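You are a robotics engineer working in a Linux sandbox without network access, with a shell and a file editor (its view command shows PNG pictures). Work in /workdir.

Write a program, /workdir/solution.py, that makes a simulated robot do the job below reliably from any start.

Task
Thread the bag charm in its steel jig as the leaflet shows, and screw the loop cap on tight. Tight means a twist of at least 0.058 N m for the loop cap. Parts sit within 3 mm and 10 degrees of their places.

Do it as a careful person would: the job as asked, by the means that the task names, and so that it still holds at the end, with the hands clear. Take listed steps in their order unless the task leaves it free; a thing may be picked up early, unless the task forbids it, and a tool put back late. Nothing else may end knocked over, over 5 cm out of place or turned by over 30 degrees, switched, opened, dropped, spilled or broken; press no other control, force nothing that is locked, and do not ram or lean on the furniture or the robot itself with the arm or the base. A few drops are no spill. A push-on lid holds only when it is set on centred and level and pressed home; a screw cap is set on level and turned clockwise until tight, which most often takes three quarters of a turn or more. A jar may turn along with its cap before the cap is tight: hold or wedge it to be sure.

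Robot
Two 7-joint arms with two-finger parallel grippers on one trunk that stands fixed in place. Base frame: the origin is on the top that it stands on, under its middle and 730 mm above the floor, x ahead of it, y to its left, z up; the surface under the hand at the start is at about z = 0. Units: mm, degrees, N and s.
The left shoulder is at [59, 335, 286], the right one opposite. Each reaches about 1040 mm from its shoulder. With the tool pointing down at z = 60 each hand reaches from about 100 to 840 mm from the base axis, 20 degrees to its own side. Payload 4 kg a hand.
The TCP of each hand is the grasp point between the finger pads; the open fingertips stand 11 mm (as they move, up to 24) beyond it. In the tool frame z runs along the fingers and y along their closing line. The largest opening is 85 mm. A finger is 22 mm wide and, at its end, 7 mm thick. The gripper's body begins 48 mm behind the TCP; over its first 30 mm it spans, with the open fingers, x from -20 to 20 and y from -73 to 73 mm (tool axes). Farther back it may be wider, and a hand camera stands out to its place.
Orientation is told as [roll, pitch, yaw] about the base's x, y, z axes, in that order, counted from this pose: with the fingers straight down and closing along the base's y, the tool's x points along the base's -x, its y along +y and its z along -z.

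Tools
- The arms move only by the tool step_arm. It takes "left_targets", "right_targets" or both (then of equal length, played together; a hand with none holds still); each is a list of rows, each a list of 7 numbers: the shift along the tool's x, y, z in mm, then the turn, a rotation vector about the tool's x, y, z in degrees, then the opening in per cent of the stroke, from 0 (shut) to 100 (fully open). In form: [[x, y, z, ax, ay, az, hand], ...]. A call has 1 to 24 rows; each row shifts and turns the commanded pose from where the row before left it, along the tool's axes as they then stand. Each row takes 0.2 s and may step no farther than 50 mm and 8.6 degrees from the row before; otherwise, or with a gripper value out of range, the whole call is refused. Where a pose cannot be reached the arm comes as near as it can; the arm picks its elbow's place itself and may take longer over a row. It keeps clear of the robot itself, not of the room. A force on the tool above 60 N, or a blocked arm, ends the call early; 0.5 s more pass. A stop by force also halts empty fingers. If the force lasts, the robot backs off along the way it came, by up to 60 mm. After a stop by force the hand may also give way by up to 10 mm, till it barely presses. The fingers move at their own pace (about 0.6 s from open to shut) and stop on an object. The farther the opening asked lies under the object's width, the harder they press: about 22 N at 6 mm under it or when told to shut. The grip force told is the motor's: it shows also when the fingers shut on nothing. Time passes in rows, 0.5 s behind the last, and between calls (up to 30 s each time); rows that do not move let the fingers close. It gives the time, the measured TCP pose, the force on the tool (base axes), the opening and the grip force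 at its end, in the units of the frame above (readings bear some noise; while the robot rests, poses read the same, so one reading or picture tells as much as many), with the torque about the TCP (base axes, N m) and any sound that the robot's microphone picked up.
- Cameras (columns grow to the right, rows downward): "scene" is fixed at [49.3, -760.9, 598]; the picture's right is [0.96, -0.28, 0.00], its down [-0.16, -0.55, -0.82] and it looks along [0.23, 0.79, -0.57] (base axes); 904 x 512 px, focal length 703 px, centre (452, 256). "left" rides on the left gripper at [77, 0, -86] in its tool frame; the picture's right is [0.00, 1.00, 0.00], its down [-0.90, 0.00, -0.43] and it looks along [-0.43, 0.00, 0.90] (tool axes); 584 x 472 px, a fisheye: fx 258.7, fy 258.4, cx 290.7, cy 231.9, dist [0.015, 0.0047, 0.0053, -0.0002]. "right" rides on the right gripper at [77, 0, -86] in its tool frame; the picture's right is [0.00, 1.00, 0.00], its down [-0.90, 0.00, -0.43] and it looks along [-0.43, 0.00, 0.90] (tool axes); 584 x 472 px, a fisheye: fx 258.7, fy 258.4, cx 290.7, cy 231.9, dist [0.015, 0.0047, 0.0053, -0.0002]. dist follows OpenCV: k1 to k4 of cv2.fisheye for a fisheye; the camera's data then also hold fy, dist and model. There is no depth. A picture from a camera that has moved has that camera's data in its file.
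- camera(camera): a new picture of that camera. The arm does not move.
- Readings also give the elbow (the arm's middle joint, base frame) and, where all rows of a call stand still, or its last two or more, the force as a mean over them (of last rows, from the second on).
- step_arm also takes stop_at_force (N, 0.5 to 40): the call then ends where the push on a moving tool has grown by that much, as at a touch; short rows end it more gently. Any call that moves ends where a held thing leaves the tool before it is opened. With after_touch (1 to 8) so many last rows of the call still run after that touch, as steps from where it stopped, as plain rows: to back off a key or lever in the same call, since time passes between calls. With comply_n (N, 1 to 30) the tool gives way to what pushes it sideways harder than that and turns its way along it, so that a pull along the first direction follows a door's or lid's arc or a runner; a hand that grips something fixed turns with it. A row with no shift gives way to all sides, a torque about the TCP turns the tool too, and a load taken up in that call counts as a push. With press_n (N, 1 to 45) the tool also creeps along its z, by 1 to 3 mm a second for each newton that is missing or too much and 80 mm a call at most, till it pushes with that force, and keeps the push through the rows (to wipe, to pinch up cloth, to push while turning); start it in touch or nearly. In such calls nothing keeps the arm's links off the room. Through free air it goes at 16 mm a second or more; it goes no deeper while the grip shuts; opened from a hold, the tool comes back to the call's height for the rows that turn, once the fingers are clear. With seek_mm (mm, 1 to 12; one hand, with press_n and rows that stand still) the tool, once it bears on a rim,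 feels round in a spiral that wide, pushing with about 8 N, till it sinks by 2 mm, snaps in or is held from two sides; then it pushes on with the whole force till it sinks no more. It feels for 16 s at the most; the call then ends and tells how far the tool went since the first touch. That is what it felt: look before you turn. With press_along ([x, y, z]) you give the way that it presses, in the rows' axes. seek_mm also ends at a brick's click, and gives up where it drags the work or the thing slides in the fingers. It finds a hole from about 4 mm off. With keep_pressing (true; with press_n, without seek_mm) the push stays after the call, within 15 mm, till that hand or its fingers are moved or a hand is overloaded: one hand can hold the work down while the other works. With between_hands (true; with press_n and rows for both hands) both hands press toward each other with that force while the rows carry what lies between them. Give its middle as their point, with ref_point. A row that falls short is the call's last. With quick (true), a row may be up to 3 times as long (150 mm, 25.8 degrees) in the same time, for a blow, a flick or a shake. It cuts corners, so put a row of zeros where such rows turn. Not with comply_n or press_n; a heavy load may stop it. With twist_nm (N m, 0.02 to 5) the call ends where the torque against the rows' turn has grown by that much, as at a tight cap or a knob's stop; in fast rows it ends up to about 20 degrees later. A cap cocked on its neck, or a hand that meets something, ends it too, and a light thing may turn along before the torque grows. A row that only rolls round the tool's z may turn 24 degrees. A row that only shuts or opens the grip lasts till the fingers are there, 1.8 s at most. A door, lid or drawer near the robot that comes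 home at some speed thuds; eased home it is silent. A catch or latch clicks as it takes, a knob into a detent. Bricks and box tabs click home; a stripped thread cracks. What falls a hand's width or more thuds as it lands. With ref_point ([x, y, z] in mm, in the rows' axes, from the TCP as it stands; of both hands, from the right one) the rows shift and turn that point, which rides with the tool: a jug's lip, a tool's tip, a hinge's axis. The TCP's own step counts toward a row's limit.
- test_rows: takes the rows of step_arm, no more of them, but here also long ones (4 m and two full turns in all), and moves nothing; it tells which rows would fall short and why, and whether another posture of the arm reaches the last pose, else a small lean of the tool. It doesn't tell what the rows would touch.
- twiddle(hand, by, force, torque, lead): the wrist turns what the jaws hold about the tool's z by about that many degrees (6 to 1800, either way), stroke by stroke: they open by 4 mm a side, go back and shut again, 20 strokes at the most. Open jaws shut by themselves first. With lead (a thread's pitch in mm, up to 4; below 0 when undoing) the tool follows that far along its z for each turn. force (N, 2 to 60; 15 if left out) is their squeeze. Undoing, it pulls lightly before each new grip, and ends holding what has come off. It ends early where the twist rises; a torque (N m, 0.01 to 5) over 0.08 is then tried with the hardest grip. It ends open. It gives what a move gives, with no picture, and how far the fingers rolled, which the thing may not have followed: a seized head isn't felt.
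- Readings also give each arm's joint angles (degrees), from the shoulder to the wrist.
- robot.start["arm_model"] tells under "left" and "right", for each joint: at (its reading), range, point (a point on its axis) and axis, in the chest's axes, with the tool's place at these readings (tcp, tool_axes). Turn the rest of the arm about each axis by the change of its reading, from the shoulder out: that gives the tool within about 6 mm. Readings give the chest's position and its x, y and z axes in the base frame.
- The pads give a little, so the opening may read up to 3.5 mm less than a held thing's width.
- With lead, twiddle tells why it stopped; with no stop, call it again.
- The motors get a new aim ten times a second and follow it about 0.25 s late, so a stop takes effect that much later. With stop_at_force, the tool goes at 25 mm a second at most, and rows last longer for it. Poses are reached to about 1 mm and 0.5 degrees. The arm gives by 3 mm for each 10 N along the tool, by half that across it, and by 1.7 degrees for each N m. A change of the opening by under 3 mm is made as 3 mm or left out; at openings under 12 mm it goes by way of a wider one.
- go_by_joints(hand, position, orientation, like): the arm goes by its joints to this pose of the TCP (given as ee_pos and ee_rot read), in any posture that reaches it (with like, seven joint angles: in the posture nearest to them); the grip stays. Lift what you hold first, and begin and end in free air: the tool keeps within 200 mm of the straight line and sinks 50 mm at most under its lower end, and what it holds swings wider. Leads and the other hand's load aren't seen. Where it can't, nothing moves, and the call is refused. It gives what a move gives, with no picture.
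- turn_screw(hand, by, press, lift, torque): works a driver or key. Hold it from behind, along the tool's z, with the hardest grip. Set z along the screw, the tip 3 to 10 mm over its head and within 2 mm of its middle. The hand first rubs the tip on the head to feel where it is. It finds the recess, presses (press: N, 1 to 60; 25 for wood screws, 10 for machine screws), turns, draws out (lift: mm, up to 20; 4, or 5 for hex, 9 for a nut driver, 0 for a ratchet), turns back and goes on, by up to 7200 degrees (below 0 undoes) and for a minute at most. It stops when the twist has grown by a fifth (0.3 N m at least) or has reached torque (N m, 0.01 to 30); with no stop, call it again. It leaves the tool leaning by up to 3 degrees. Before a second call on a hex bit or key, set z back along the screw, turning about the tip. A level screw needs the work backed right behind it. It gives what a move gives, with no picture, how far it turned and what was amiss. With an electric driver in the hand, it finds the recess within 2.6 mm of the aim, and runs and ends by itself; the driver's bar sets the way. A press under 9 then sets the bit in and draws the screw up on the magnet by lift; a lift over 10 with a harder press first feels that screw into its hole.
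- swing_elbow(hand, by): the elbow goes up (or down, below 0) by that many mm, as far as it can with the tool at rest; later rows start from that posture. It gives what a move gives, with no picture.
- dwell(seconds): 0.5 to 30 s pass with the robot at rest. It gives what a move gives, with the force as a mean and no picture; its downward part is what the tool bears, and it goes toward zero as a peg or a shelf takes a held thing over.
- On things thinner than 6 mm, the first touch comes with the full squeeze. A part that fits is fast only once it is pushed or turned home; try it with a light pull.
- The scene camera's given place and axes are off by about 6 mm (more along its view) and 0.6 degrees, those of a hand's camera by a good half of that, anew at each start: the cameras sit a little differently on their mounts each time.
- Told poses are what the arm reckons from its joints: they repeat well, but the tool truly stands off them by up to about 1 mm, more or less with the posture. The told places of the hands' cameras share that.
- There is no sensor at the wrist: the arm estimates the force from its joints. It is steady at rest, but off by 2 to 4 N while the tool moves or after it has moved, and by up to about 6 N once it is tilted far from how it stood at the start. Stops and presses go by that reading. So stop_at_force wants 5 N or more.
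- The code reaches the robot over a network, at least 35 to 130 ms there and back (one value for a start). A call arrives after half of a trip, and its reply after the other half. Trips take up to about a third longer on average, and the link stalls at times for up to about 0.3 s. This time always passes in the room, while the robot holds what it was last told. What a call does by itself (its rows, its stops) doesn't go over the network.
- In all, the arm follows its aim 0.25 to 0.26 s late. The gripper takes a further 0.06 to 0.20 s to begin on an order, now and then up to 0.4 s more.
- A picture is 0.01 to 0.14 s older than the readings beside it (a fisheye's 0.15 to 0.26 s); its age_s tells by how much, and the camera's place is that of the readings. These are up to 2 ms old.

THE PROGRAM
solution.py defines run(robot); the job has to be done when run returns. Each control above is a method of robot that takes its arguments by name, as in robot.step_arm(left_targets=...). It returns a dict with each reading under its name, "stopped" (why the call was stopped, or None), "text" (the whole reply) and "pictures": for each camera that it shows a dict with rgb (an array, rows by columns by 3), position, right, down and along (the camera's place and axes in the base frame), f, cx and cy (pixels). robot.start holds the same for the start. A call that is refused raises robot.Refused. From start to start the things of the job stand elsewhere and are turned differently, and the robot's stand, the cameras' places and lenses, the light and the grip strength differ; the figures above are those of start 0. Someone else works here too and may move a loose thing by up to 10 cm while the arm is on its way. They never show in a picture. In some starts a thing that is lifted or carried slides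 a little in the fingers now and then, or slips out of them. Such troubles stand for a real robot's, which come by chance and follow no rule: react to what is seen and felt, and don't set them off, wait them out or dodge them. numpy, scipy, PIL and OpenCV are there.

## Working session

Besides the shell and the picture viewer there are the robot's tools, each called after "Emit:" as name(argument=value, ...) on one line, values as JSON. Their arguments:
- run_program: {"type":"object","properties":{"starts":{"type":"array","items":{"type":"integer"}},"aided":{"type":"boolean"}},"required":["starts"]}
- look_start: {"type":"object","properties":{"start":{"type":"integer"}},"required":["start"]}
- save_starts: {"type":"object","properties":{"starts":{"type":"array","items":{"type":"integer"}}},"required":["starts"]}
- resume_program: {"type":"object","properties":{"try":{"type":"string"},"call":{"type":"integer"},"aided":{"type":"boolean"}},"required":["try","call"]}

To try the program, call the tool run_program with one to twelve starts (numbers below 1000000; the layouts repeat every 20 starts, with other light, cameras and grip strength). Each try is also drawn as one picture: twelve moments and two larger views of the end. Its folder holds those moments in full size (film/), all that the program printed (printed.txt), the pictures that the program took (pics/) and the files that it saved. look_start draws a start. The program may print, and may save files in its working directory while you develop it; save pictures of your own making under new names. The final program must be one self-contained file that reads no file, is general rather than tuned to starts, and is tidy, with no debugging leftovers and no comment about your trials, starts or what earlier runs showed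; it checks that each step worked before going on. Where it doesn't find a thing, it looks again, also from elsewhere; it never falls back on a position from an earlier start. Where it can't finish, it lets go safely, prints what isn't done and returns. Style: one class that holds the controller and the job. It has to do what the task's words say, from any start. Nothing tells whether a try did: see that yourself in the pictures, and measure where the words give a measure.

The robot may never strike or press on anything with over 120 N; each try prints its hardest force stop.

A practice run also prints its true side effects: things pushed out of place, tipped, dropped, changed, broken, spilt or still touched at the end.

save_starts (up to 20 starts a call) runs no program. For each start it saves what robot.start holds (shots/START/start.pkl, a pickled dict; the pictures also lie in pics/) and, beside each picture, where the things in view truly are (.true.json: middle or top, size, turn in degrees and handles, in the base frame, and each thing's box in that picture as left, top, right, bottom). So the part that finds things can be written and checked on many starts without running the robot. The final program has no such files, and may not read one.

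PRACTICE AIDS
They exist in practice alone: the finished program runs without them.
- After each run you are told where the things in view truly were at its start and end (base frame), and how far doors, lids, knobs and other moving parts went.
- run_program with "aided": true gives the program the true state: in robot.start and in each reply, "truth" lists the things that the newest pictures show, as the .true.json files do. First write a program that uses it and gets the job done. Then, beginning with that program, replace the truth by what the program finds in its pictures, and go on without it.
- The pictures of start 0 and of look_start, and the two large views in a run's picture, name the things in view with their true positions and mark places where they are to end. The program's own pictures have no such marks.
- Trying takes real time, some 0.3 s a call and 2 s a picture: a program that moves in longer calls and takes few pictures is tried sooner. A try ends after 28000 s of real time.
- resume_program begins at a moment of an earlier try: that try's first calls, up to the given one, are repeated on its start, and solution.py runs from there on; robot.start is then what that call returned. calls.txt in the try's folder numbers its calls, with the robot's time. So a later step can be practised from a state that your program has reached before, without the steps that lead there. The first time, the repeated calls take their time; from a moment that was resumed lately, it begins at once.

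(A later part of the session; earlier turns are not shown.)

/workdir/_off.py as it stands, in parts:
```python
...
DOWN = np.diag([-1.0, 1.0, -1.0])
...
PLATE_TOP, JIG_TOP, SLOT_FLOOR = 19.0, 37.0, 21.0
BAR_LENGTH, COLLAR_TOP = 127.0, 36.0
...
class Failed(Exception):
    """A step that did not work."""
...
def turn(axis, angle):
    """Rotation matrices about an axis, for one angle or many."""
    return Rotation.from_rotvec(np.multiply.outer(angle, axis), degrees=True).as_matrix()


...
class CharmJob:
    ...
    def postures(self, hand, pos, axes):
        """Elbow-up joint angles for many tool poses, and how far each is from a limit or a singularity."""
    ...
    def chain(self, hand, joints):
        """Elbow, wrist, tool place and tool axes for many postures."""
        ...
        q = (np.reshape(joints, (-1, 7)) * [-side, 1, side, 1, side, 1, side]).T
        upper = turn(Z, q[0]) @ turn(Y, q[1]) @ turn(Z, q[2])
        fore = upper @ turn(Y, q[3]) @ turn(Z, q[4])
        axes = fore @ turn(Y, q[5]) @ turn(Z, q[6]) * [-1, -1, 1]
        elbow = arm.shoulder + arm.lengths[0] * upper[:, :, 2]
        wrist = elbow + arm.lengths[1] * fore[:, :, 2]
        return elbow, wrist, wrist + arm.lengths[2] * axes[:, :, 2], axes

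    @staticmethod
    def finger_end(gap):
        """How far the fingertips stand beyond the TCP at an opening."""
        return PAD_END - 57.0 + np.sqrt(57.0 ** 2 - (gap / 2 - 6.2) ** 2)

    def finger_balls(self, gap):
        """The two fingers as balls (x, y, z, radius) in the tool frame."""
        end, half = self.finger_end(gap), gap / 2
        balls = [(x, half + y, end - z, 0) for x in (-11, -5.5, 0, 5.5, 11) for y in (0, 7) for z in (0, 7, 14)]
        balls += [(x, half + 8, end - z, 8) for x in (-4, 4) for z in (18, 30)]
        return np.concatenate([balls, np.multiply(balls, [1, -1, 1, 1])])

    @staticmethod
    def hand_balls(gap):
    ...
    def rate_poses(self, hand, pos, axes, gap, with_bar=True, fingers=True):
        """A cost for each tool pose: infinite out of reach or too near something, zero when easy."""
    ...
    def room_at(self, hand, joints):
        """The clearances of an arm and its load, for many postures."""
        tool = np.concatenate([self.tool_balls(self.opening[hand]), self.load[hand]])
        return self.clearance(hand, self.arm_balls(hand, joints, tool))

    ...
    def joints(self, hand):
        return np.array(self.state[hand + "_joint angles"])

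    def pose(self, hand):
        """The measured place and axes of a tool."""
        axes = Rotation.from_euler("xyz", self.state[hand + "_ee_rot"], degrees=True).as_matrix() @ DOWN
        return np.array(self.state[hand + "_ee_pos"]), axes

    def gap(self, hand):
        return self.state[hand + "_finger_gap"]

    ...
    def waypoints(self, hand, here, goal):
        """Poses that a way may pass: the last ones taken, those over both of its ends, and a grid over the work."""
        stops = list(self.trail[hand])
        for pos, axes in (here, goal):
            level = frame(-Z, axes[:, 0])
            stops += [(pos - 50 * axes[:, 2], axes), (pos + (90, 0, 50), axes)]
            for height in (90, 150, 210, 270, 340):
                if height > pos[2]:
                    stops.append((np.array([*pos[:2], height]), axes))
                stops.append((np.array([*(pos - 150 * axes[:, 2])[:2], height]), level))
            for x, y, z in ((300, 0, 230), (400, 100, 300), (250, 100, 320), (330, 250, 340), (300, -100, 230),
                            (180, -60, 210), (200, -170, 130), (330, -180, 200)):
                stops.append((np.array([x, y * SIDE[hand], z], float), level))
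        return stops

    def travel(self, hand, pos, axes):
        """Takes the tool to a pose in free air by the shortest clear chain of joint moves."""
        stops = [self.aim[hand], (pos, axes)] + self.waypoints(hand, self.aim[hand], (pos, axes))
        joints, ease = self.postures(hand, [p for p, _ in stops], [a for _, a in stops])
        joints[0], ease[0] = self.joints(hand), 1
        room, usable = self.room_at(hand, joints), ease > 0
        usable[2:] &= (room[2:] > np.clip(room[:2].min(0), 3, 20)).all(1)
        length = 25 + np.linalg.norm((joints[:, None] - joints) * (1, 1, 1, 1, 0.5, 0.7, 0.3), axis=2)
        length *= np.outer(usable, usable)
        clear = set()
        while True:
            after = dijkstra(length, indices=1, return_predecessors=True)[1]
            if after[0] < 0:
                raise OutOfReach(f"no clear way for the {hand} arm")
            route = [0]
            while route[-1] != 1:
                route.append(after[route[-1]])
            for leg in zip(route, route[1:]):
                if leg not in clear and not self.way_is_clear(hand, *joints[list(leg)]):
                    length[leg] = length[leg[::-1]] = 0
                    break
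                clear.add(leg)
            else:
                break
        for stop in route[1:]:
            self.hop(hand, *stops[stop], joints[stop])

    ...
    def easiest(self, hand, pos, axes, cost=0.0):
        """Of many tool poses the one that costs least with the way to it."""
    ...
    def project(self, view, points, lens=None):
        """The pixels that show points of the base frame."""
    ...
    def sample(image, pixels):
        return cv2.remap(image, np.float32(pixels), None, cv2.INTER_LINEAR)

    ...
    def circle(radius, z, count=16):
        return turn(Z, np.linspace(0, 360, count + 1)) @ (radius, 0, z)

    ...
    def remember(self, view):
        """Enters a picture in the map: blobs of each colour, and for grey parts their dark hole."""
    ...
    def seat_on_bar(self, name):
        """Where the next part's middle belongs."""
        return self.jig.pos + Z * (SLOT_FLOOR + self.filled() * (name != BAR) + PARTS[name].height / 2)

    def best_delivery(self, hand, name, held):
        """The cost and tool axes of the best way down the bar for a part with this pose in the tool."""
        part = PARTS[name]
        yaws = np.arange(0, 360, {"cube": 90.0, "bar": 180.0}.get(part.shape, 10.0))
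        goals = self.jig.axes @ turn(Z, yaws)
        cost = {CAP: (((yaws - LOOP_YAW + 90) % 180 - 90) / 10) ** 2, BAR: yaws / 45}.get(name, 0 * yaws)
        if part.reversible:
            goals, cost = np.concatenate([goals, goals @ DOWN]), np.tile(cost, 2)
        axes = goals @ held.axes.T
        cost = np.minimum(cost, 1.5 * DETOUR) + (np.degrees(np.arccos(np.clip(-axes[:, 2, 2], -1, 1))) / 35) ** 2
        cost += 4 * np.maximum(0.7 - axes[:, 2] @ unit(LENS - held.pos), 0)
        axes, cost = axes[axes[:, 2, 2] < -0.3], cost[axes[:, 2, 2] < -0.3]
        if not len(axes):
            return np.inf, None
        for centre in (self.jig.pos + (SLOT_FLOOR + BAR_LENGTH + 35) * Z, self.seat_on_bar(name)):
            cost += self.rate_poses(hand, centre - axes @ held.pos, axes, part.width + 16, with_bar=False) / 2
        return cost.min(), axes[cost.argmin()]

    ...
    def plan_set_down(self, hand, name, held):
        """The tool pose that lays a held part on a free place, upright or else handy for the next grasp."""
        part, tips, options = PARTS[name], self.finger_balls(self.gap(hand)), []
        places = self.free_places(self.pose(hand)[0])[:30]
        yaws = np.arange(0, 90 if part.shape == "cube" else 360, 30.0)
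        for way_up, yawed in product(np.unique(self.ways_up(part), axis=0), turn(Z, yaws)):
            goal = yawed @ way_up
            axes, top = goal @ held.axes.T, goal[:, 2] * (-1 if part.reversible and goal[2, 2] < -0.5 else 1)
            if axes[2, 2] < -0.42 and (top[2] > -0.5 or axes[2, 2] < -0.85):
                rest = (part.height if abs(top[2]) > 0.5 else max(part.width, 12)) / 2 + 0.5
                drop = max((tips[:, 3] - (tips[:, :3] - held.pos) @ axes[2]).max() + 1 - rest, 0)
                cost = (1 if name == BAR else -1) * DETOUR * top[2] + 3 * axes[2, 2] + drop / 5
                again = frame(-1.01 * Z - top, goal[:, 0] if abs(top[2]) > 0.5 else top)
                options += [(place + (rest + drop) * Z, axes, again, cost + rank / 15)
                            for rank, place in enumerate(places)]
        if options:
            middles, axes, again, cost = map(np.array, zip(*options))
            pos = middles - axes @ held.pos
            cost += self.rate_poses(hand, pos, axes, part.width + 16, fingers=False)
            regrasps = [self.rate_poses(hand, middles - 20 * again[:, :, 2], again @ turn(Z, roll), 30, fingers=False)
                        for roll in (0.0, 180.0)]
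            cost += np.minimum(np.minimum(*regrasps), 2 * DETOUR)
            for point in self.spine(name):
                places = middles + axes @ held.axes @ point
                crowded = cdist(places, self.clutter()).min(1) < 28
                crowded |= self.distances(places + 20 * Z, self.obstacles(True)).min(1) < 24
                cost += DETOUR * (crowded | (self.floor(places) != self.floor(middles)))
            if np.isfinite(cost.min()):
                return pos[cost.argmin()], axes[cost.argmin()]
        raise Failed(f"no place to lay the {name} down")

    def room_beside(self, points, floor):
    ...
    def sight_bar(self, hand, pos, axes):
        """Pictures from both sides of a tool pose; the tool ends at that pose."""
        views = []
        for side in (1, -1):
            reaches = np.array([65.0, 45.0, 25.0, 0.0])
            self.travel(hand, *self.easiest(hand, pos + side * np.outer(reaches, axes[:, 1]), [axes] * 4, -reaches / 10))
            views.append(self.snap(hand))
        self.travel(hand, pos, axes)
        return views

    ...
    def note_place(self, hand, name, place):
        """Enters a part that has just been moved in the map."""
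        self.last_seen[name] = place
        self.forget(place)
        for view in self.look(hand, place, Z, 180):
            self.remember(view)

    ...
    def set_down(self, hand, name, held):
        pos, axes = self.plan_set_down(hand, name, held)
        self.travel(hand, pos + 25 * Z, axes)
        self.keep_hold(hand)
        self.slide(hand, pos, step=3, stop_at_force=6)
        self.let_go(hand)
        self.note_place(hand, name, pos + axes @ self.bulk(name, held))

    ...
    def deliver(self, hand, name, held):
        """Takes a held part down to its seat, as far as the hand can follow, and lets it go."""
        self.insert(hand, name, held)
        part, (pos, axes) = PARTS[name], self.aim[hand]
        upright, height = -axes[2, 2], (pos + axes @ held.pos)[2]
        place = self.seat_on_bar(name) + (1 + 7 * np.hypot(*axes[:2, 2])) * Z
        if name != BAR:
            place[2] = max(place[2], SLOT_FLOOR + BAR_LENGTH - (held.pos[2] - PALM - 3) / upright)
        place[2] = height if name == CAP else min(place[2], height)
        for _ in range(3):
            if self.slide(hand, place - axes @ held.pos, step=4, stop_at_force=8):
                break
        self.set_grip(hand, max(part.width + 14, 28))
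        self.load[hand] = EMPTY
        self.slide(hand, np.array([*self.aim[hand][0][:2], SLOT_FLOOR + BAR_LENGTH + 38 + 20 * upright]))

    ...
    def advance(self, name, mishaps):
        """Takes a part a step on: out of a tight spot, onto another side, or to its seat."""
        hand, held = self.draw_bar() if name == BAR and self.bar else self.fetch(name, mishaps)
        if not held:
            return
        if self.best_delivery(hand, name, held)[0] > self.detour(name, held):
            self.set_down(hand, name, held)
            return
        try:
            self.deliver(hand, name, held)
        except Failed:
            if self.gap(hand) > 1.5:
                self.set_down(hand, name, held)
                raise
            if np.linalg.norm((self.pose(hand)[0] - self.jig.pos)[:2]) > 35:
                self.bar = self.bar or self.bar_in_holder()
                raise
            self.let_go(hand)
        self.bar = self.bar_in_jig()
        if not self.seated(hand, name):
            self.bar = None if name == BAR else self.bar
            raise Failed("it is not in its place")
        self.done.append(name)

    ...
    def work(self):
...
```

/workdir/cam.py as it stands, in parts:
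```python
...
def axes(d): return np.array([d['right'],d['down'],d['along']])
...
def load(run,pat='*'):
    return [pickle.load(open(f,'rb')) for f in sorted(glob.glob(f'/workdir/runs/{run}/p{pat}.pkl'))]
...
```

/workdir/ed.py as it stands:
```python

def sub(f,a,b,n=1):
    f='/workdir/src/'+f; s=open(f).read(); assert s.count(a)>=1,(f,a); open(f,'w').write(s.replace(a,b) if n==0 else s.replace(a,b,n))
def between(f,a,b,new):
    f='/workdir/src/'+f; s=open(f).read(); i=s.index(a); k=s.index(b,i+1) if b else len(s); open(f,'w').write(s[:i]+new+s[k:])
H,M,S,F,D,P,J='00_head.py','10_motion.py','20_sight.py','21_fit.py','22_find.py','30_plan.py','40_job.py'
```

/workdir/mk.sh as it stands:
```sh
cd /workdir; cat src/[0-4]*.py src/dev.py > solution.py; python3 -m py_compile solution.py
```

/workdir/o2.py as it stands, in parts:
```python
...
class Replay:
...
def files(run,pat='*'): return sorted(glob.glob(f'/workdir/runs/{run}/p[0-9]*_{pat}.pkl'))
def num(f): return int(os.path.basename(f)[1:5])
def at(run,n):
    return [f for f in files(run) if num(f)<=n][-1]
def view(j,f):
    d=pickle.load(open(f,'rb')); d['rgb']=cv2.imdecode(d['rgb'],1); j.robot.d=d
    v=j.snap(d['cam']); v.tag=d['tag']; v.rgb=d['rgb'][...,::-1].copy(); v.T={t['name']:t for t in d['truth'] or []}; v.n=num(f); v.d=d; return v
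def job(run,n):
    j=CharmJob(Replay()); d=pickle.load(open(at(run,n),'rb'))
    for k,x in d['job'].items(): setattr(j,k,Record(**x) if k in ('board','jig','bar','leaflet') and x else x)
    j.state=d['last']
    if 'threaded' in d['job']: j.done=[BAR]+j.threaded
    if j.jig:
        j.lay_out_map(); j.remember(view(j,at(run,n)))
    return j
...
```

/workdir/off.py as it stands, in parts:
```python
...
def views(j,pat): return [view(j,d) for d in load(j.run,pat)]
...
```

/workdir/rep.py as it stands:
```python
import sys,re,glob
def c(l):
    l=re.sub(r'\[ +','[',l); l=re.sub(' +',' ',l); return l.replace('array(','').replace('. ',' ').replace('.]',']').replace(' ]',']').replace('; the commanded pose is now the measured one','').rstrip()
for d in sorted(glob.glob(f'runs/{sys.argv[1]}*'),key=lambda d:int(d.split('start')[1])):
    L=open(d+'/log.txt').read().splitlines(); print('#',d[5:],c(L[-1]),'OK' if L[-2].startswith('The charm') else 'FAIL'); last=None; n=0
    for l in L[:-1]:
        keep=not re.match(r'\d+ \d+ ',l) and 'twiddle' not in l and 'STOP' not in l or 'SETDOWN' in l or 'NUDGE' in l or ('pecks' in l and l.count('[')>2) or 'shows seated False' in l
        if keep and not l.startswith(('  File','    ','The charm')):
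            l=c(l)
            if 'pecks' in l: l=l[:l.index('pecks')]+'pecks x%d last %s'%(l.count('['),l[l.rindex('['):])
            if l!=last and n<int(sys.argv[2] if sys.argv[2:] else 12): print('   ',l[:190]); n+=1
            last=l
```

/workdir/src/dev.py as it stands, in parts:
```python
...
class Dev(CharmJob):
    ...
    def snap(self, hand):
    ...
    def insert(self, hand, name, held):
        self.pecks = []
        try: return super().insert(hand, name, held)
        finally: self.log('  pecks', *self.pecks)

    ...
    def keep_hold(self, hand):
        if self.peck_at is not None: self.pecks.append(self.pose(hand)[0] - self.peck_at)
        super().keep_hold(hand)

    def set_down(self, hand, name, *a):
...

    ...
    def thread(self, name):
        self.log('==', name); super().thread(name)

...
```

```bash
cd /workdir && sed -n '/== alum/,$p' runs/031_start26/log.txt | cut -c1-190 | head -60; sed -n '/== teal/,/== loop/p' runs/031_start38/log.txt | cut -c1-190
```

```text
97 233 == aluminium cube
111 273   fit aluminium cube [103, 107, 111] [  66.8 -111.3    7. ] m 1.20 tilt 0 yaw 80 err [-0.2  0.7  0. ] T yaw -9 tilt 0
111 273   fit pink bead [103, 107, 111] [  66.7 -111.3    8.8] m 0.81 tilt 0 yaw 2 err [-280.3 -348.3   -1.2] T yaw -159 tilt 53
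111 273   shows locate True col 0.87 
111 273   plan 9.5 right seat [ 8.2  0.  21.2] z [-0.7  0.1 -0.7] gap 30.0 0.2s
112 281   plan 0.4 left seat [ 1.6  0.  19.6] z [ 0.   0.1 -1. ] gap 30.0 0.4s
117 289   hover [  66.9 -112.3    7. ] m 0.95 tilt 0 yaw 80 err [-0.1 -0.3  0. ] T yaw -9 tilt 0
   STOP 122 go_by_joints stopped (left hand): the held thing left the tool; the commanded pose is now the measured one
122 296   pecks
aluminium cube: the left arm was stopped on its way (stopped (left hand): the held thing left the tool; the commanded pose is now the measured one)
169 454   fit aluminium cube [159, 165, 169] [  36.7 -188.3    7. ] m 1.35 tilt 90 yaw 0 err [-0.3  0.7  0. ] T yaw -52 tilt 90
169 454   fit pink bead [159, 165, 169] [  37.5 -188.4    8.7] m 0.65 tilt 180 yaw -100 err [-309.5 -425.4   -1.3] T yaw -159 tilt 53
169 454   shows locate True col 0.88 
169 454   plan 22.4 right seat [ 5.7  0.  20.7] z [-0.4 -0.3 -0.9] gap 30.0 0.2s
171 462   plan 18.4 left seat [ 1.6  0.  19.6] z [ 0.1 -0.1 -1. ] gap 30.0 0.3s
176 473   hover [  37.  -189.6    7. ] m 0.85 tilt 90 yaw 0 err [ 0.  -0.6  0. ] T yaw -52 tilt 90
188 496   SETDOWN (array([  88., -134.,    7.]), 'T yaw 90 tilt 90') [ 0.1  0.1 -1. ]
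201 533   fit aluminium cube [193, 197, 201] [  87.6 -134.3    7. ] m 1.37 tilt 90 yaw 1 err [-0.4 -0.3  0. ] T yaw 90 tilt 90
201 533   fit pink bead [193, 197, 201] [  87.4 -133.9    7.7] m 0.71 tilt 0 yaw 80 err [-259.6 -370.9   -2.3] T yaw -159 tilt 53
201 533   shows locate True col 0.93 
201 533   plan 7.6 right seat [ 8.2  0.  21.2] z [-0.7 -0.  -0.7] gap 30.0 0.3s
202 540   plan 6.3 left seat [ 5.7  0.  20.7] z [-0.5 -0.  -0.9] gap 30.0 0.4s
206 546   hover [  87.1 -135.4    7. ] m 1.12 tilt 90 yaw 1 err [-0.9 -1.4  0. ] T yaw 90 tilt 90
218 564   bar tip [-5.6  6.7] m 0.09 jig [235.7  41. ] 0.3 1.69 [236.  41.  84.] T yaw -90 tilt 0
218 564   pecks
aluminium cube: no clear way for the left arm
288 796   fit aluminium cube [282, 285, 288] [ 255.6 -113.9   13.6] m 1.04 tilt 180 yaw -144 err [  19.6 -154.9  -66.4] T yaw -179 tilt 0
288 796   fit pink bead [282, 285, 288] [ 255.8 -113.9   14. ] m 1.99 tilt 0 yaw -3 err [ -91.2 -350.9    4. ] T yaw -159 tilt 53
288 796   shows locate False col 0.00 [ 255.8 -113.9   14. ] m 1.99 tilt 0 yaw -3 err [ -91.2 -350.9    4. ] T yaw -159 tilt 53
297 820   fit aluminium cube [291, 294, 297] [ 319.8 -140.9   16. ] m 0.94 tilt 93 yaw -137 err [  83.8 -181.9  -64. ] T yaw -179 tilt 0
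297 820   fit pink bead [291, 294, 297] [ 322.7 -139.1   13.8] m 1.48 tilt 67 yaw -35 err [ -24.3 -376.1    3.8] T yaw -159 tilt 53
297 820   shows locate False col 0.00 [ 322.7 -139.1   13.8] m 1.48 tilt 67 yaw -35 err [ -24.3 -376.1    3.8] T yaw -159 tilt 53
373 1015   fit aluminium cube [367, 370, 373] [ 255.9 -114.    22.1] m 1.14 tilt 55 yaw 124 err [  19.9 -155.   -57.9] T yaw -179 tilt 0
373 1015   fit pink bead [367, 370, 373] [ 255.9 -113.8   14. ] m 2.00 tilt 0 yaw 126 err [ -91.1 -350.8    4. ] T yaw -159 tilt 53
373 1015   shows locate False col 0.00 [ 255.9 -113.8   14. ] m 2.00 tilt 0 yaw 126 err [ -91.1 -350.8    4. ] T yaw -159 tilt 53
382 1043   fit aluminium cube [376, 379, 382] [ 317.4 -136.9   16.4] m 1.06 tilt 167 yaw -144 err [  81.4 -177.9  -63.6] T yaw -179 tilt 0
382 1043   fit pink bead [376, 379, 382] [ 320.7 -137.6   15.5] m 1.51 tilt 112 yaw -22 err [ -26.3 -374.6    5.5] T yaw -159 tilt 53
382 1043   shows locate False col 0.00 [ 320.7 -137.6   15.5] m 1.51 tilt 112 yaw -22 err [ -26.3 -374.6    5.5] T yaw -159 tilt 53
402 1097   fit aluminium cube [394, 398, 402] [270.6 -59.6  16. ] m 0.78 tilt 90 yaw 127 err [  34.6 -100.6  -64. ] T yaw -179 tilt 0
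402 1097   fit pink bead [394, 398, 402] [275.5 -59.8  14.5] m 1.61 tilt 40 yaw 172 err [ -71.5 -296.8    4.5] T yaw -159 tilt 53
402 1097   shows locate False col 0.00 [275.5 -59.8  14.5] m 1.61 tilt 40 yaw 172 err [ -71.5 -296.8    4.5] T yaw -159 tilt 53
Not done: the aluminium cube is nowhere to be seen. In place: charm bar, wooden bead.
453 1247 END cpu 99
259 567 == teal bead
285 646   fit teal bead [277, 281, 285] [179.6  -2.8  18.1] m 2.39 tilt 115 yaw -43 err [0.6 1.2 1.1] T yaw 151 tilt 66
285 646   shows locate True col 0.87 
285 646   plan 8.4 right seat [ 5.7  0.  18.7] z [-0.2 -0.7 -0.7] gap 33.0 0.4s
286 651   plan 5.4 left seat [ 0.   0.  16.5] z [ 0. -0. -1.] gap 33.0 0.9s
290 659   hover [179.4  -3.   18.1] m 2.33 tilt 115 yaw -43 err [0.4 1.  1.1] T yaw 151 tilt 66
   SLOW 296 121 deg 8.8 s cpu 0.0 stand 48 column 178 79 other 236 left [ 69.  26.  -2. 121.   1.  33.  37.] [ 23.  40.   0. 117. -55.  77. 159.]
303 681   bar tip [-0. -0.] m -0.00 jig [235.5 -58.9] 0.2 1.50 [236. -59.  84.] T yaw -90 tilt 0
303 681   pecks
   REFUSED 304 stand 138 column 286 79 other 282 left [ 20.  43.  -3. 100. -51.  85. 148.] [  -4.   66.    0.  144.  -90.   61. -147.]
   REFUSED 304 stand 179 column 286 79 other 282 left [ 20.  43.  -3. 100. -51.  85. 148.] [  8.  54.  -1. 122. -71.  73.   0.]
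   REFUSED 306 stand 138 column 330 79 other 423 left [  7.  55.  -2. 122. -70.  72.   0.] [  -4.   66.    0.  144.  -90.   61. -147.]
315 712   SETDOWN (array([229.,  52.,  17.]), 'T yaw 135 tilt 0') [-0.1 -0.1 -1. ]
teal bead: the bar's tip is not to be seen
353 810   fit teal bead [346, 350, 353] [229.   52.4  16.5] m 2.69 tilt 180 yaw -56 err [ 0.   0.4 -0.5] T yaw 135 tilt 0
353 810   shows locate True col 0.89 
353 810   plan 0.4 left seat [ 0.  0. 18.] z [-0.  0. -1.] gap 33.0 1.9s
355 824   plan 0.0 right seat [ 0.  0. 18.] z [-0.  0. -1.] gap 33.0 2.4s
359 835   hover [229.6  52.6  16.5] m 2.47 tilt 180 yaw -56 err [ 0.6  0.6 -0.5] T yaw 135 tilt 0
370 860   bar tip [ 0.3 -0.5] m 1.45 jig [236.  -57.9] -0.2 1.64 [236. -59.  84.] T yaw -90 tilt 0
370 860   held [ 0.2  0.  17.7] -> [-0.1  0.  17.5] turn [-0.7  0.2  0.5] m 2.60 true [ 0.8  0.5 17.4] T yaw -139 tilt 0
372 867   pecks [  0.5   0.  -10.9]
379 889   shows seated True col 0.86 [235.3 -58.6 132.5] m 1.80 tilt 0 yaw -3 err [-0.7  0.4  0.5] T yaw -138 tilt 0
379 889 == loop cap
```

```bash
cd /workdir && python3 - <<'E'
from o2 import *
rows=[]
for run,n in (('031_start26',218),('031_start38',303)):
    fs=[f for f in files(run) if num(f)<=n][-2:]; j=job(run,n); vs=[view(j,f) for f in fs]
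    for v in vs:
        print(v.n,v.tool[0],v.tool[1][:,2],v.tool[1][:,0],v.eye)
        for z in np.arange(60,150,10): 
            p=j.project(v,j.jig.pos+z*Z); cv2.circle(v.rgb,(int(p[0]),int(p[1])),1,(0,255,0),-1)
    rows.append(np.hstack([v.rgb for v in vs]))
cv2.imwrite('/tmp/a.png',np.vstack(rows))
E
```

```text
214 [280.8  20.9 185. ] [-0.    0.87 -0.5 ] [0.   0.5  0.87] [280.9 -16.6 294.9]
217 [210.7  20.4 184.9] [-0.    0.87 -0.5 ] [0.   0.5  0.87] [210.9 -16.7 294.5]
298 [206.5   1.1 187.5] [-0.71 -0.57 -0.42] [-0.33 -0.27  0.91] [242.9  30.1 293.6]
302 [288.4 -99.7 187.7] [-0.7  -0.57 -0.42] [-0.33 -0.27  0.91] [324.8 -70.8 294. ]
```

View /tmp/a.png

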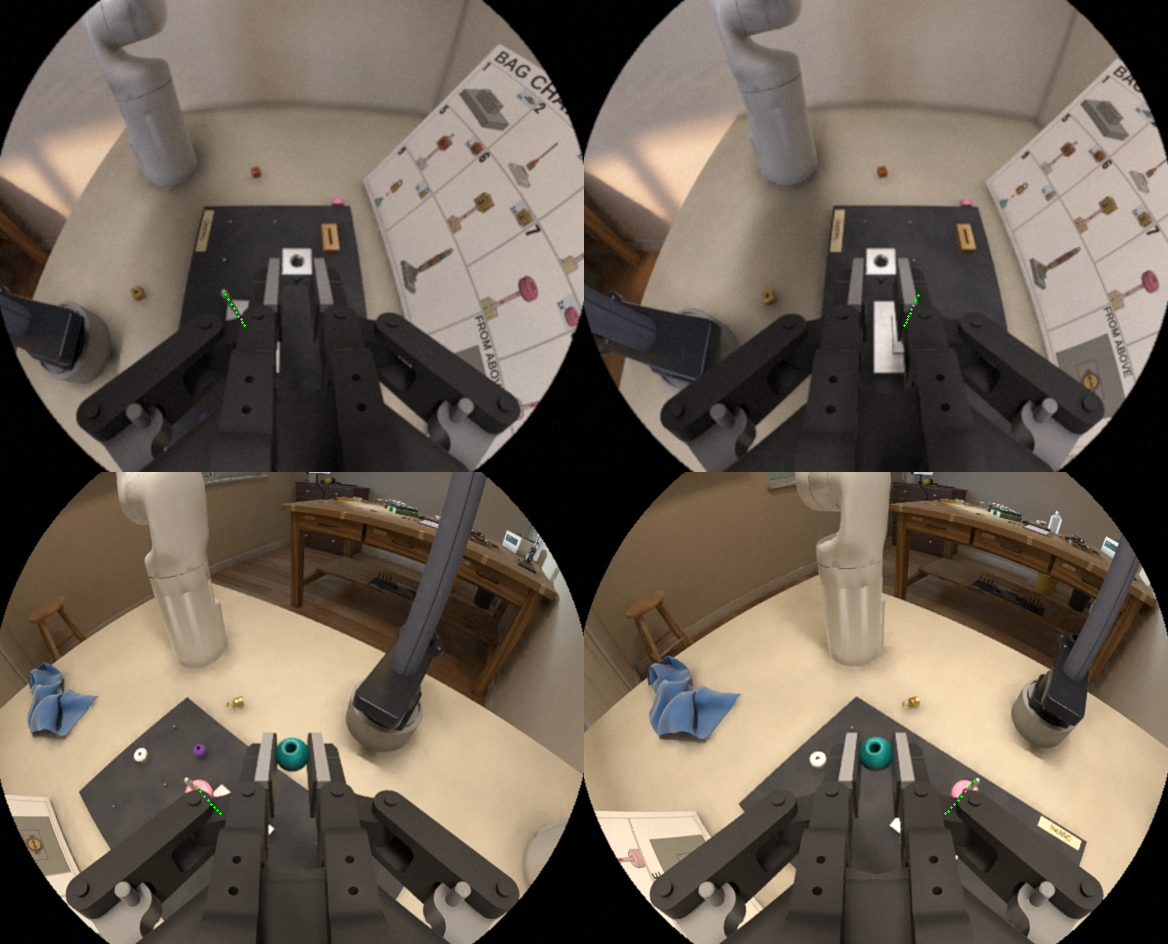

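```bash
cd /workdir && cat > w26.py <<'E'
from o2 import *
run='031_start26'; j=job(run,217); v=view(j,at(run,217)); j.state=dict(v.d['last']); h='left'
for f in files(run,'look_around')[8:16]: j.remember(view(j,f))
j.state=dict(v.d['last'])
def hop(hand,pos,axes,joints,splits=3):
    print('hop',j.joints(hand).round(),'->',joints.round(),pos,axes[:,2])
    j.state[hand+'_joint angles']=joints; j.state[hand+'_ee_pos']=pos; j.state[hand+'_ee_rot']=Rotation.from_matrix(axes@DOWN).as_euler('xyz',degrees=True); j.aim[hand]=(pos,axes)
j.hop=hop
A=j.aim[h][1]; held=Record(pos=np.array([5.7,0,20.7]),axes=A.T@np.eye(3)); j.load[h]=np.array([(*held.pos,12)])
j.travel(h,j.jig.pos+180*Z-A@held.pos,A)
p,a=j.plan_set_down(h,'aluminium cube',held); print(p,a[:,2],j.postures(h,p,a),j.postures(h,p+25*Z,a))
for q in (j.joints(h),j.postures(h,p+25*Z,a)[0]): print(j.room_at(h,q).round())
j.travel(h,p+25*Z,a)
E
python3 w26.py; sed -n 205,224p runs/031_start26/calls.txt | tr '\n' ';'
```

```text
hop [  77.   55.    3.   72.   13.  112. -166.] -> [  73.   56.    0.   70.   16.  113. -165.] [235.73  20.32 185.42] [-0.    0.87 -0.5 ]
[ 283.42 -206.74   22.53] [ 0.87  0.   -0.5 ] (array([[  94.75,   66.68,    0.  ,   84.32,   70.46,   66.3 , -148.16]]), array([13.42])) (array([[  94.75,   63.72,    0.  ,   85.36,   69.68,   66.95, -146.2 ]]), array([14.4]))
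[[146. 129. 184. 212. 141. 331. 337. 291. 336. 201. 164. 155. 194. 161. 165. 180. 215. 158. 162. 177. 212. 178. 145. 127.  91.  16.  66.  79. 106.]]
[[142. 142. 152. 157.  19. 318. 359. 323. 325. 127.  26.  45. 302.  60. 103. 280. 339.  57. 101. 279. 338. 109. 149. 164. 170. 176.  19.  79. 131.]]
205 545.7 s dwell;206 545.7 s camera;207 546.8 s step_arm;208 548.8 s step_arm;209 549.9 s step_arm;210 551.3 s step_arm;211 553.9 s go_by_joints;212 560.0 s go_by_joints;213 561.1 s dwell;214 561.1 s camera;215 562.2 s go_by_joints;216 563.3 s dwell;217 563.4 s camera;218 564.3 s go_by_joints;219 566.5 s step_arm;220 567.9 s step_arm;221 569.4 s go_by_joints;222 578.1 s go_by_joints;223 581.5 s go_by_joints;224 582.5 s dwell;Traceback (most recent call last):
  File "/workdir/w26.py", line 13, in <module>
    j.travel(h,p+25*Z,a)
    ~~~~~~~~^^^^^^^^^^^^
  File "/workdir/_off.py", line 338, in travel
    raise OutOfReach(f"no clear way for the {hand} arm")
_off.OutOfReach: no clear way for the left arm
```

```bash
cd /workdir && python3 - <<'E'
from ed import *
sub(M,'np.clip(room[:2].min(0), 3, 20)','np.clip(0.6 * room[:2].min(0), 3, 20)')
sub(M,'''"""Poses that a way may pass: the last ones taken, those over both of its ends, and a grid over the work."""''','''"""Poses that a way may pass: the last ones taken, some over and round its ends, and a grid over the work."""''')
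sub(M,'''            for height in (90, 150, 210, 270, 340):
''','''            stops += zip(pos + self.random.normal((20, 0, 80), 50, (20, 3)),
                         turn(self.random.normal(0, 15, (20, 3)), 1.0) @ axes)
            for height in (90, 150, 210, 270, 340):
''')
sub(M,'''            for leg in zip(route, route[1:]):
''','''            for leg in sorted(zip(route, route[1:]), key=min):
''')
sub(P,'''"""The tool pose that lays a held part on a free place, upright or else handy for the next grasp."""''','''"""Tool poses that lay a held part on a free place, upright or else handy for the next grasp; best first."""''')
sub(P,'''            cost += self.rate_poses(hand, pos, axes, part.width + 16, fingers=False)
            regrasps''','''            cost += np.max([self.rate_poses(hand, place, axes, part.width + 16, fingers=False)
                            for place in (pos, pos - 35 * axes[:, :, 2], pos + 25 * Z)], axis=0)
            regrasps''')
sub(P,'''            if np.isfinite(cost.min()):
                return pos[cost.argmin()], axes[cost.argmin()]
        raise Failed(f"no place to lay the {name} down")
''','''            yield from ((pos[i], axes[i]) for i in np.argsort(cost)[:30:3] if np.isfinite(cost[i]))
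''')
sub(J,'''        pos, axes = self.plan_set_down(hand, name, held)
        self.travel(hand, pos + 25 * Z, axes)
        self.keep_hold(hand)
''','''        for pos, axes in self.plan_set_down(hand, name, held):
            with suppress(OutOfReach):
                self.travel(hand, pos + 25 * Z, axes)
                break
        else:
            raise Failed("there is no place to lay it down")
        self.keep_hold(hand)
''')
sub(J,'''        self.insert(hand, name, held)
        part, (pos''','''        try:
            self.insert(hand, name, held)
        except Failed:
            self.keep_hold(hand)
            self.set_down(hand, name, held)
            raise
        part, (pos''')
sub(J,'''            if self.gap(hand) > 1.5:
                self.set_down(hand, name, held)
                raise
''','')
sub(J,'''        views = []
        for side in (1, -1):
            reaches = np.array([65.0, 45.0, 25.0, 0.0])
            self.travel(hand, *self.easiest(hand, pos + side * np.outer(reaches, axes[:, 1]), [axes] * 4, -reaches / 10))
            views.append(self.snap(hand))
''','''        views, lean = [], axes[:, 2] * (1, 1, 0)
        aside, back = np.transpose(list(product((65, 45, 25, 0), (0, 25, 50))))
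        for side in (1, -1):
            places = pos + side * np.outer(aside, axes[:, 1]) - np.outer(back, lean * (lean @ lean))
            self.travel(hand, *self.easiest(hand, places, [axes] * len(places), -aside / 10 - back / 10 * (lean @ lean)))
            views.append(self.snap(hand))
''')
sub(J,'''"""Pictures from both sides of a tool pose; the tool ends at that pose."""''','''"""Pictures from both sides of a tool pose, with the fingers out of the way; the tool ends at that pose."""''')
E
sed -i "s/p,a=j.plan_set_down(h,'aluminium cube',held)/p,a=next(j.plan_set_down(h,'aluminium cube',held))/" w26.py; time python3 w26.py; time python3 ways.py | head -8
```

```text
hop [  77.   55.    3.   72.   13.  112. -166.] -> [  73.   56.    0.   70.   16.  113. -165.] [235.73  20.32 185.42] [-0.    0.87 -0.5 ]
[ 319.42 -206.67   22.53] [ 0.87  0.   -0.5 ] (array([[  90.92,   66.56,    0.  ,   84.75,   73.69,   64.44, -147.86]]), array([13.57])) (array([[  90.92,   63.59,    0.  ,   85.79,   72.81,   65.  , -145.82]]), array([14.59]))
[[146. 129. 184. 212. 141. 331. 337. 291. 336. 201. 164. 155. 194. 161. 165. 180. 215. 158. 162. 177. 212. 178. 145. 127.  91.  16.  66.  79. 106.]]
[[142. 142. 152. 159.  43. 325. 359. 323. 289.  94.  26.  45. 294.  74. 117. 286. 335.  53.  99. 278. 337.  91. 149. 165. 171. 178.  13.  79. 129.]]
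hop [  73.   56.    0.   70.   16.  113. -165.] -> [  82.   55.    0.   94.   69.   59. -125.] [ 376.13 -138.31   72.8 ] [ 0.79  0.11 -0.61]
hop [  82.   55.    0.   94.   69.   59. -125.] -> [  91.   64.    0.   86.   73.   65. -146.] [ 319.42 -206.67   47.53] [ 0.87  0.   -0.5 ]
Counter({'hops': 2275, 'ok': 1473})
(np.float64(-2.036478042602539), np.float64(-1.9921798706054688), '022_start7', 218, 'pick')
(np.float64(5.8734283447265625), np.float64(5.960540771484375), '022_start14', 478, 'sight_bar')
(np.float64(6.452911376953125), np.float64(6.49725341796875), '022_start16', 411, 'sight_bar')
(np.float64(6.493438720703125), np.float64(6.5592498779296875), '022_start1', 406, 'sight_bar')
(np.float64(6.6193695068359375), np.float64(6.7144317626953125), '022_start7', 384, 'sight_bar')
(np.float64(6.89825439453125), np.float64(6.94818115234375), '022_start19', 408, 'sight_bar')
(np.float64(7.039936542510986), np.float64(7.143463134765625), '022_start18', 377, 'sight_bar')
real	0m2.765s
user	0m2.997s
sys	0m0.180s

real	1m19.699s
user	2m5.999s
sys	0m3.100s
```

```bash
cd /workdir && python3 - <<'E'
from ed import *
between(M,'        room, usable = self.room_at','        clear = set()','''        room = self.room_at(hand, joints).min(1)
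        room[:2] = np.inf
        usable, toll = (ease > 0) & (room > 3), 12 + 3 * np.maximum(24 - room, 0)
        length = toll[:, None] + toll + np.linalg.norm((joints[:, None] - joints) * (1, 1, 1, 1, 0.5, 0.7, 0.3), axis=2)
        length *= np.outer(usable, usable)
''')
E
python3 w26.py | grep hop; python3 - <<'E'
from o2 import *
E=[]
for run in ('031_start26','031_start38','031_start24','031_start35'):
    j=CharmJob(Replay()); e=[]
    for f in files(run)[::2]:
        d=pickle.load(open(f,'rb')); j.state=d['last']; h=d['cam']; e.append(j.chain(h,j.joints(h))[2][0]-j.pose(h)[0])
    print(np.abs(e).max(0),np.std(e,0))
E
```

```text
hop [  77.   55.    3.   72.   13.  112. -166.] -> [  73.   56.    0.   70.   16.  113. -165.] [235.73  20.32 185.42] [-0.    0.87 -0.5 ]
hop [  73.   56.    0.   70.   16.  113. -165.] -> [  82.   55.    0.   94.   69.   59. -125.] [ 376.13 -138.31   72.8 ] [ 0.79  0.11 -0.61]
hop [  82.   55.    0.   94.   69.   59. -125.] -> [  91.   64.    0.   86.   73.   65. -146.] [ 319.42 -206.67   47.53] [ 0.87  0.   -0.5 ]
[3.8  1.74 0.6 ] [0.89 0.98 0.25]
[4.65 1.51 0.96] [0.74 0.76 0.29]
[3.   1.96 1.54] [0.7  0.88 0.37]
[2.79 3.08 0.73] [0.6  0.96 0.26]
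```

```bash
cd /workdir && python3 mk_exp.py 031_start26 201 <<'E'
def exp(j,robot):
    j.note_place('right','aluminium cube',np.array([87,-134,7.]))
    j.thread('aluminium cube')
E
```

```text
(no output)
```

Emit:
resume_program(try="031_start26", call=201, aided=true)

```text
start 26: the program ran to its end; ended at 795 s after 112 calls; force stops 0; side effects: none; picture: runs/032_start26/film.png
truly, at the start (base frame, mm): charm bar middle [328.0, 166.0, 72.0], turned -90.0 degrees; wooden bead middle [329.0, 34.0, 17.0], turned -129.0 degrees; aluminium cube middle [67.0, -112.0, 7.0], turned -9.0 degrees; copper cube middle [220.0, 305.0, 7.0], turned -71.0 degrees; brass cube middle [78.0, 85.0, 7.0], turned -148.0 degrees; pink bead middle [347.0, 237.0, 10.0], turned -159.0 degrees; teal bead middle [276.0, -59.0, 17.0], turned -151.0 degrees; loop cap middle [324.0, -139.0, 16.0], turned 31.0 degrees; leaflet middle [509.0, 88.0, 133.0], turned -86.0 degrees; black work board middle [256.0, 41.0, 12.0], turned -90.0 degrees; beading jig middle [236.0, 41.0, 23.0], turned -90.0 degrees; white bead middle [256.0, -114.0, 14.0], turned -90.0 degrees; purple bead middle [194.0, -54.0, 17.0], turned -90.0 degrees
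truly, at the end (base frame, mm): charm bar middle [236.0, 41.0, 84.0], turned -90.0 degrees; wooden bead middle [236.0, 41.0, 65.0], turned -86.0 degrees; aluminium cube middle [236.0, 41.0, 80.0], turned 89.0 degrees; copper cube middle [220.0, 305.0, 7.0], turned -71.0 degrees; brass cube middle [78.0, 85.0, 7.0], turned -148.0 degrees; pink bead middle [347.0, 237.0, 10.0], turned -159.0 degrees; teal bead middle [276.0, -59.0, 17.0], turned -151.0 degrees; loop cap middle [324.0, -139.0, 16.0], turned 31.0 degrees; beading jig middle [236.0, 41.0, 23.0], turned -90.0 degrees; black work board middle [256.0, 41.0, 12.0], turned -90.0 degrees; purple bead middle [194.0, -54.0, 17.0], turned -90.0 degrees; white bead middle [256.0, -114.0, 14.0], turned -90.0 degrees; leaflet middle [509.0, 88.0, 133.0], turned -86.0 degrees
```

```bash
cd /workdir && grep -v -E '  (fit pink|shows locate)' runs/032_start26/log.txt | cut -c1-200 | head -40; python3 mk_exp.py 031_start38 285 <<'E'
def exp(j,robot):
    j.note_place('right','teal bead',np.array([179.6,-2.8,17.]))
    j.thread('teal bead')
E
```

```text
205 542 == aluminium cube
217 566   fit aluminium cube [209, 214, 217] [  87.5 -134.4    7. ] m 1.27 tilt 90 yaw 20 err [-0.5 -0.4  0. ] T yaw 90 tilt 90
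217 566   plan 7.3 right seat [ 8.2  0.  21.2] z [-0.7  0.  -0.7] gap 30.0 0.2s
218 572   plan 6.3 left seat [ 5.7  0.  20.7] z [-0.5  0.  -0.9] gap 30.0 0.4s
222 578   hover [  86.6 -135.4    7. ] m 1.19 tilt 90 yaw 20 err [-1.4 -1.4  0. ] T yaw 90 tilt 90
234 596   bar tip [-6.6  8.4] m 0.06 jig [235.6  41.6] -0.2 1.66 [236.  41.  84.] T yaw -90 tilt 0
234 596   pecks
246 620   SETDOWN (array([ 339., -204.,    7.]), 'T yaw 92 tilt 0') [ 0.1  0.1 -1. ]
aluminium cube: the bar's tip is not to be seen
288 746   fit aluminium cube [281, 284, 288] [ 338.3 -204.2    7. ] m 1.62 tilt 0 yaw 2 err [-0.7 -0.2  0. ] T yaw 92 tilt 0
288 746   plan 0.4 right seat [ 1.6  0.  19.6] z [-0.1 -0.  -1. ] gap 30.0 0.2s
289 752   plan 0.0 left seat [ 0.   0.  18.5] z [ 0.  0. -1.] gap 30.0 0.3s
293 758   hover [ 338.4 -204.3    7. ] m 1.20 tilt 0 yaw 2 err [-0.6 -0.3  0. ] T yaw 92 tilt 0
304 772   bar tip [-0.3 -0.7] m 1.10 jig [235.7  40.9] 0.0 1.52 [236.  41.  84.] T yaw -90 tilt 0
304 772   held [-0.3  0.  18.2] -> [-0.3 -0.  18.2] turn [ 0.  -1.9 -0. ] m 1.41 true [-0.1  0.1 17.9] T yaw 90 tilt 0
306 779   pecks [ -0.4  -0.1 -11. ]
313 795   shows seated True col 1.00 [236.2  40.3  80. ] m 1.19 tilt 0 yaw -2 err [ 0.2 -0.7  0. ] T yaw 89 tilt 0
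```

Emit:
resume_program(try="031_start38", call=285, aided=true)

```text
start 38: the program ran to its end; ended at 737 s after 45 calls; force stops 0; side effects: none; picture: runs/033_start38/film.png
truly, at the start (base frame, mm): charm bar middle [328.0, 66.0, 72.0], turned -90.0 degrees; wooden bead middle [128.0, 62.0, 8.0], turned -48.0 degrees; aluminium cube middle [99.0, -29.0, 7.0], turned -59.0 degrees; copper cube middle [386.0, 190.0, 7.0], turned 55.0 degrees; brass cube middle [348.0, -53.0, 16.0], turned -38.0 degrees; pink bead middle [260.0, 8.0, 14.0], turned 37.0 degrees; teal bead middle [162.0, -91.0, 17.0], turned 117.0 degrees; loop cap middle [107.0, -181.0, 7.0], turned 60.0 degrees; leaflet middle [524.0, -80.0, 133.0], turned -92.0 degrees; white bead middle [256.0, -214.0, 14.0], turned -90.0 degrees; blue cloth middle [351.0, -518.0, 16.0], its own corners [[398.0, -619.0, 5.0], [346.0, -522.0, 1.0], [260.0, -408.0, 1.0], [418.0, -538.0, 1.0]], 26% lying open; black work board middle [256.0, -59.0, 12.0], turned -90.0 degrees; beading jig middle [236.0, -59.0, 23.0], turned -90.0 degrees; purple bead middle [194.0, -154.0, 17.0], turned -90.0 degrees
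truly, at the end (base frame, mm): charm bar middle [235.0, -59.0, 84.0], turned -90.0 degrees; wooden bead middle [235.0, -60.0, 65.0], turned -160.0 degrees; aluminium cube middle [235.0, -58.0, 80.0], turned -178.0 degrees; copper cube middle [234.0, -59.0, 94.0], turned 92.0 degrees; brass cube middle [234.0, -60.0, 108.0], turned 90.0 degrees; pink bead middle [234.0, -59.0, 120.0], turned -73.0 degrees; teal bead middle [233.0, -58.0, 132.0], turned 89.0 degrees; loop cap middle [107.0, -181.0, 7.0], turned 60.0 degrees; beading jig middle [236.0, -59.0, 23.0], turned -90.0 degrees; black work board middle [256.0, -59.0, 12.0], turned -90.0 degrees; purple bead middle [194.0, -154.0, 17.0], turned -90.0 degrees; white bead middle [256.0, -214.0, 14.0], turned -90.0 degrees; leaflet middle [524.0, -80.0, 133.0], turned -92.0 degrees
```

```bash
cd /workdir && grep -v -E '  (fit pink|shows locate)' runs/033_start38/log.txt | cut -c1-200 | head -40
```

```text
290 655 == teal bead
301 685   fit teal bead [293, 297, 301] [179.5  -2.7  18.2] m 2.44 tilt 116 yaw -26 err [0.5 1.3 1.2] T yaw 151 tilt 66
301 685   plan 8.3 right seat [ 0.   0.  16.5] z [ 0.  0. -1.] gap 33.0 0.6s
303 692   plan 5.3 left seat [ 0.   0.  16.5] z [ 0. -0. -1.] gap 33.0 0.5s
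307 699   hover [179.4  -3.   18.2] m 2.31 tilt 116 yaw -26 err [0.4 1.  1.2] T yaw 151 tilt 66
319 719   bar tip [2.6 0.2] m 1.21 jig [235.5 -58.9] 0.2 1.50 [236. -59.  84.] T yaw -90 tilt 0
319 719   held [ 0.6 -0.  16. ] -> [ 0.6  0.  16. ] turn [-1.8  0.7 -5.2] m 2.91 true [ 1.2  0.8 17.1] T yaw 94 tilt 8
321 725   pecks [  0.5   0.4 -10.6]
330 737   shows seated True col 0.87 [232.8 -57.2 132.4] m 1.72 tilt 0 yaw 0 err [-0.2  0.8  0.4] T yaw 89 tilt 1
```

```bash
cd /workdir && python3 - <<'E'
from o2 import *
run,n='032_start26',234
fs=[f for f in files(run) if num(f)<=n][-2:]; j=job(run,n); vs=[view(j,f) for f in fs]
for v in vs: print(v.n,v.tool[0],j.joints('left').round(),j.sample(v.clear,j.project(v,j.jig.pos+np.outer(np.arange(70,150,10),Z))[None]))
A=v.tool[1]
for x in (-65,-45,-25,0,25,45,65):
    print(x,[ '%.0f/%.0f'%(j.postures('left',np.array([236+x,20+y,185+z]),A)[1][0],j.room_at('left',j.postures('left',np.array([236+x,20+y,185+z]),A)[0]).min()) for y,z in ((0,0),(-16,0),(-32,0),(-32,-20),(0,20),(-32,20))])
E
```

```text
230 [280.7  20.7 184.8] [  76.   55.    2.   72.   13.  112. -166.] [[0. 0. 0. 0. 0. 0. 0. 0.]]
233 [210.6  20.4 184.9] [  76.   55.    2.   72.   13.  112. -166.] [[0. 0. 0. 0. 0. 0. 0. 0.]]
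-65 ['2/13', '2/5', '0/-2', '2/-9', '2/21', '-2/7']
-45 ['3/28', '3/21', '0/15', '2/9', '3/36', '-2/23']
-25 ['4/22', '2/29', '-0/33', '2/28', '3/39', '-2/40']
0 ['4/16', '2/25', '-1/38', '1/28', '2/36', '-3/50']
25 ['4/27', '1/33', '-2/44', '0/36', '1/42', '-4/55']
45 ['3/44', '0/49', '-2/57', '-1/50', '1/55', '-4/58']
65 ['2/58', '-0/63', '-3/67', '-1/64', '0/59', '-5/49']
```

```bash
cd /workdir && python3 - <<'E'
from ed import *
sub(P,'''        for centre in (self.jig.pos + (SLOT_FLOOR + BAR_LENGTH + 35) * Z, self.seat_on_bar(name)):
            cost += self.rate_poses(hand, centre - axes @ held.pos, axes, part.width + 16, with_bar=False) / 2
''','''        above = self.jig.pos + (SLOT_FLOOR + BAR_LENGTH + 35) * Z
        for centre in (above + 30 * self.backward(axes), above, self.seat_on_bar(name)):
            cost += self.rate_poses(hand, centre - axes @ held.pos, axes, part.width + 16, with_bar=False) / 3
''')
sub(P,'''    def best_delivery(''','''    @staticmethod
    def backward(axes):
        """The way that a tool has to step back, the more it leans, to see past its fingers what is under them."""
        return -axes[..., 2] * (1, 1, 0) * (1 - axes[..., 2, 2:] ** 2)

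    def best_delivery(''')
between(J,'        views, lean = [], axes','            views.append(self.snap(hand))','''        views, (aside, back) = [], np.transpose(list(product((65, 45, 25, 0), (0, 25, 50))))
        back = np.outer(back, self.backward(axes))
        for side in (1, -1):
            self.travel(hand, *self.easiest(hand, pos + back + side * np.outer(aside, axes[:, 1]), [axes] * len(back),
                                            -(aside + np.linalg.norm(back, axis=1)) / 10))
''')
E
sh mk.sh; cat > short.py <<'E'
E
python3 rep.py 031_start24 40 | tail -20
```

```text
# 031_start24 1048 2861 END cpu 185 OK
     HEARD 79 thud
    wooden bead: the right arm was stopped on its way (stopped (right hand): the held thing left the tool)
    wooden bead: it no longer lies where it was seen
     HEARD 346 thud
    copper cube: the right arm was stopped on its way (stopped (right hand): the held thing left the tool)
    copper cube: the part has slipped from the fingers
     HEARD 452 thud
    copper cube: the left arm was stopped on its way (stopped (left hand): the held thing left the tool)
    530 1502 NUDGE [284.4 20.3 16] ([285., 20., 16]), 'T yaw 124 tilt 90')
    606 1686 pecks x4 last [-2 -0 -10.2]
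     HEARD 638 thud
    brass cube: the right arm was stopped on its way (stopped (right hand): the held thing left the tool)
    brass cube: the left arm was stopped on its way (stopped (left hand): the held thing left the tool)
    839 2286 SETDOWN ([412., -76., 17]), 'T yaw -103 tilt 36') [0.1 0.1 -1]
    teal bead: it has shifted in the fingers
```

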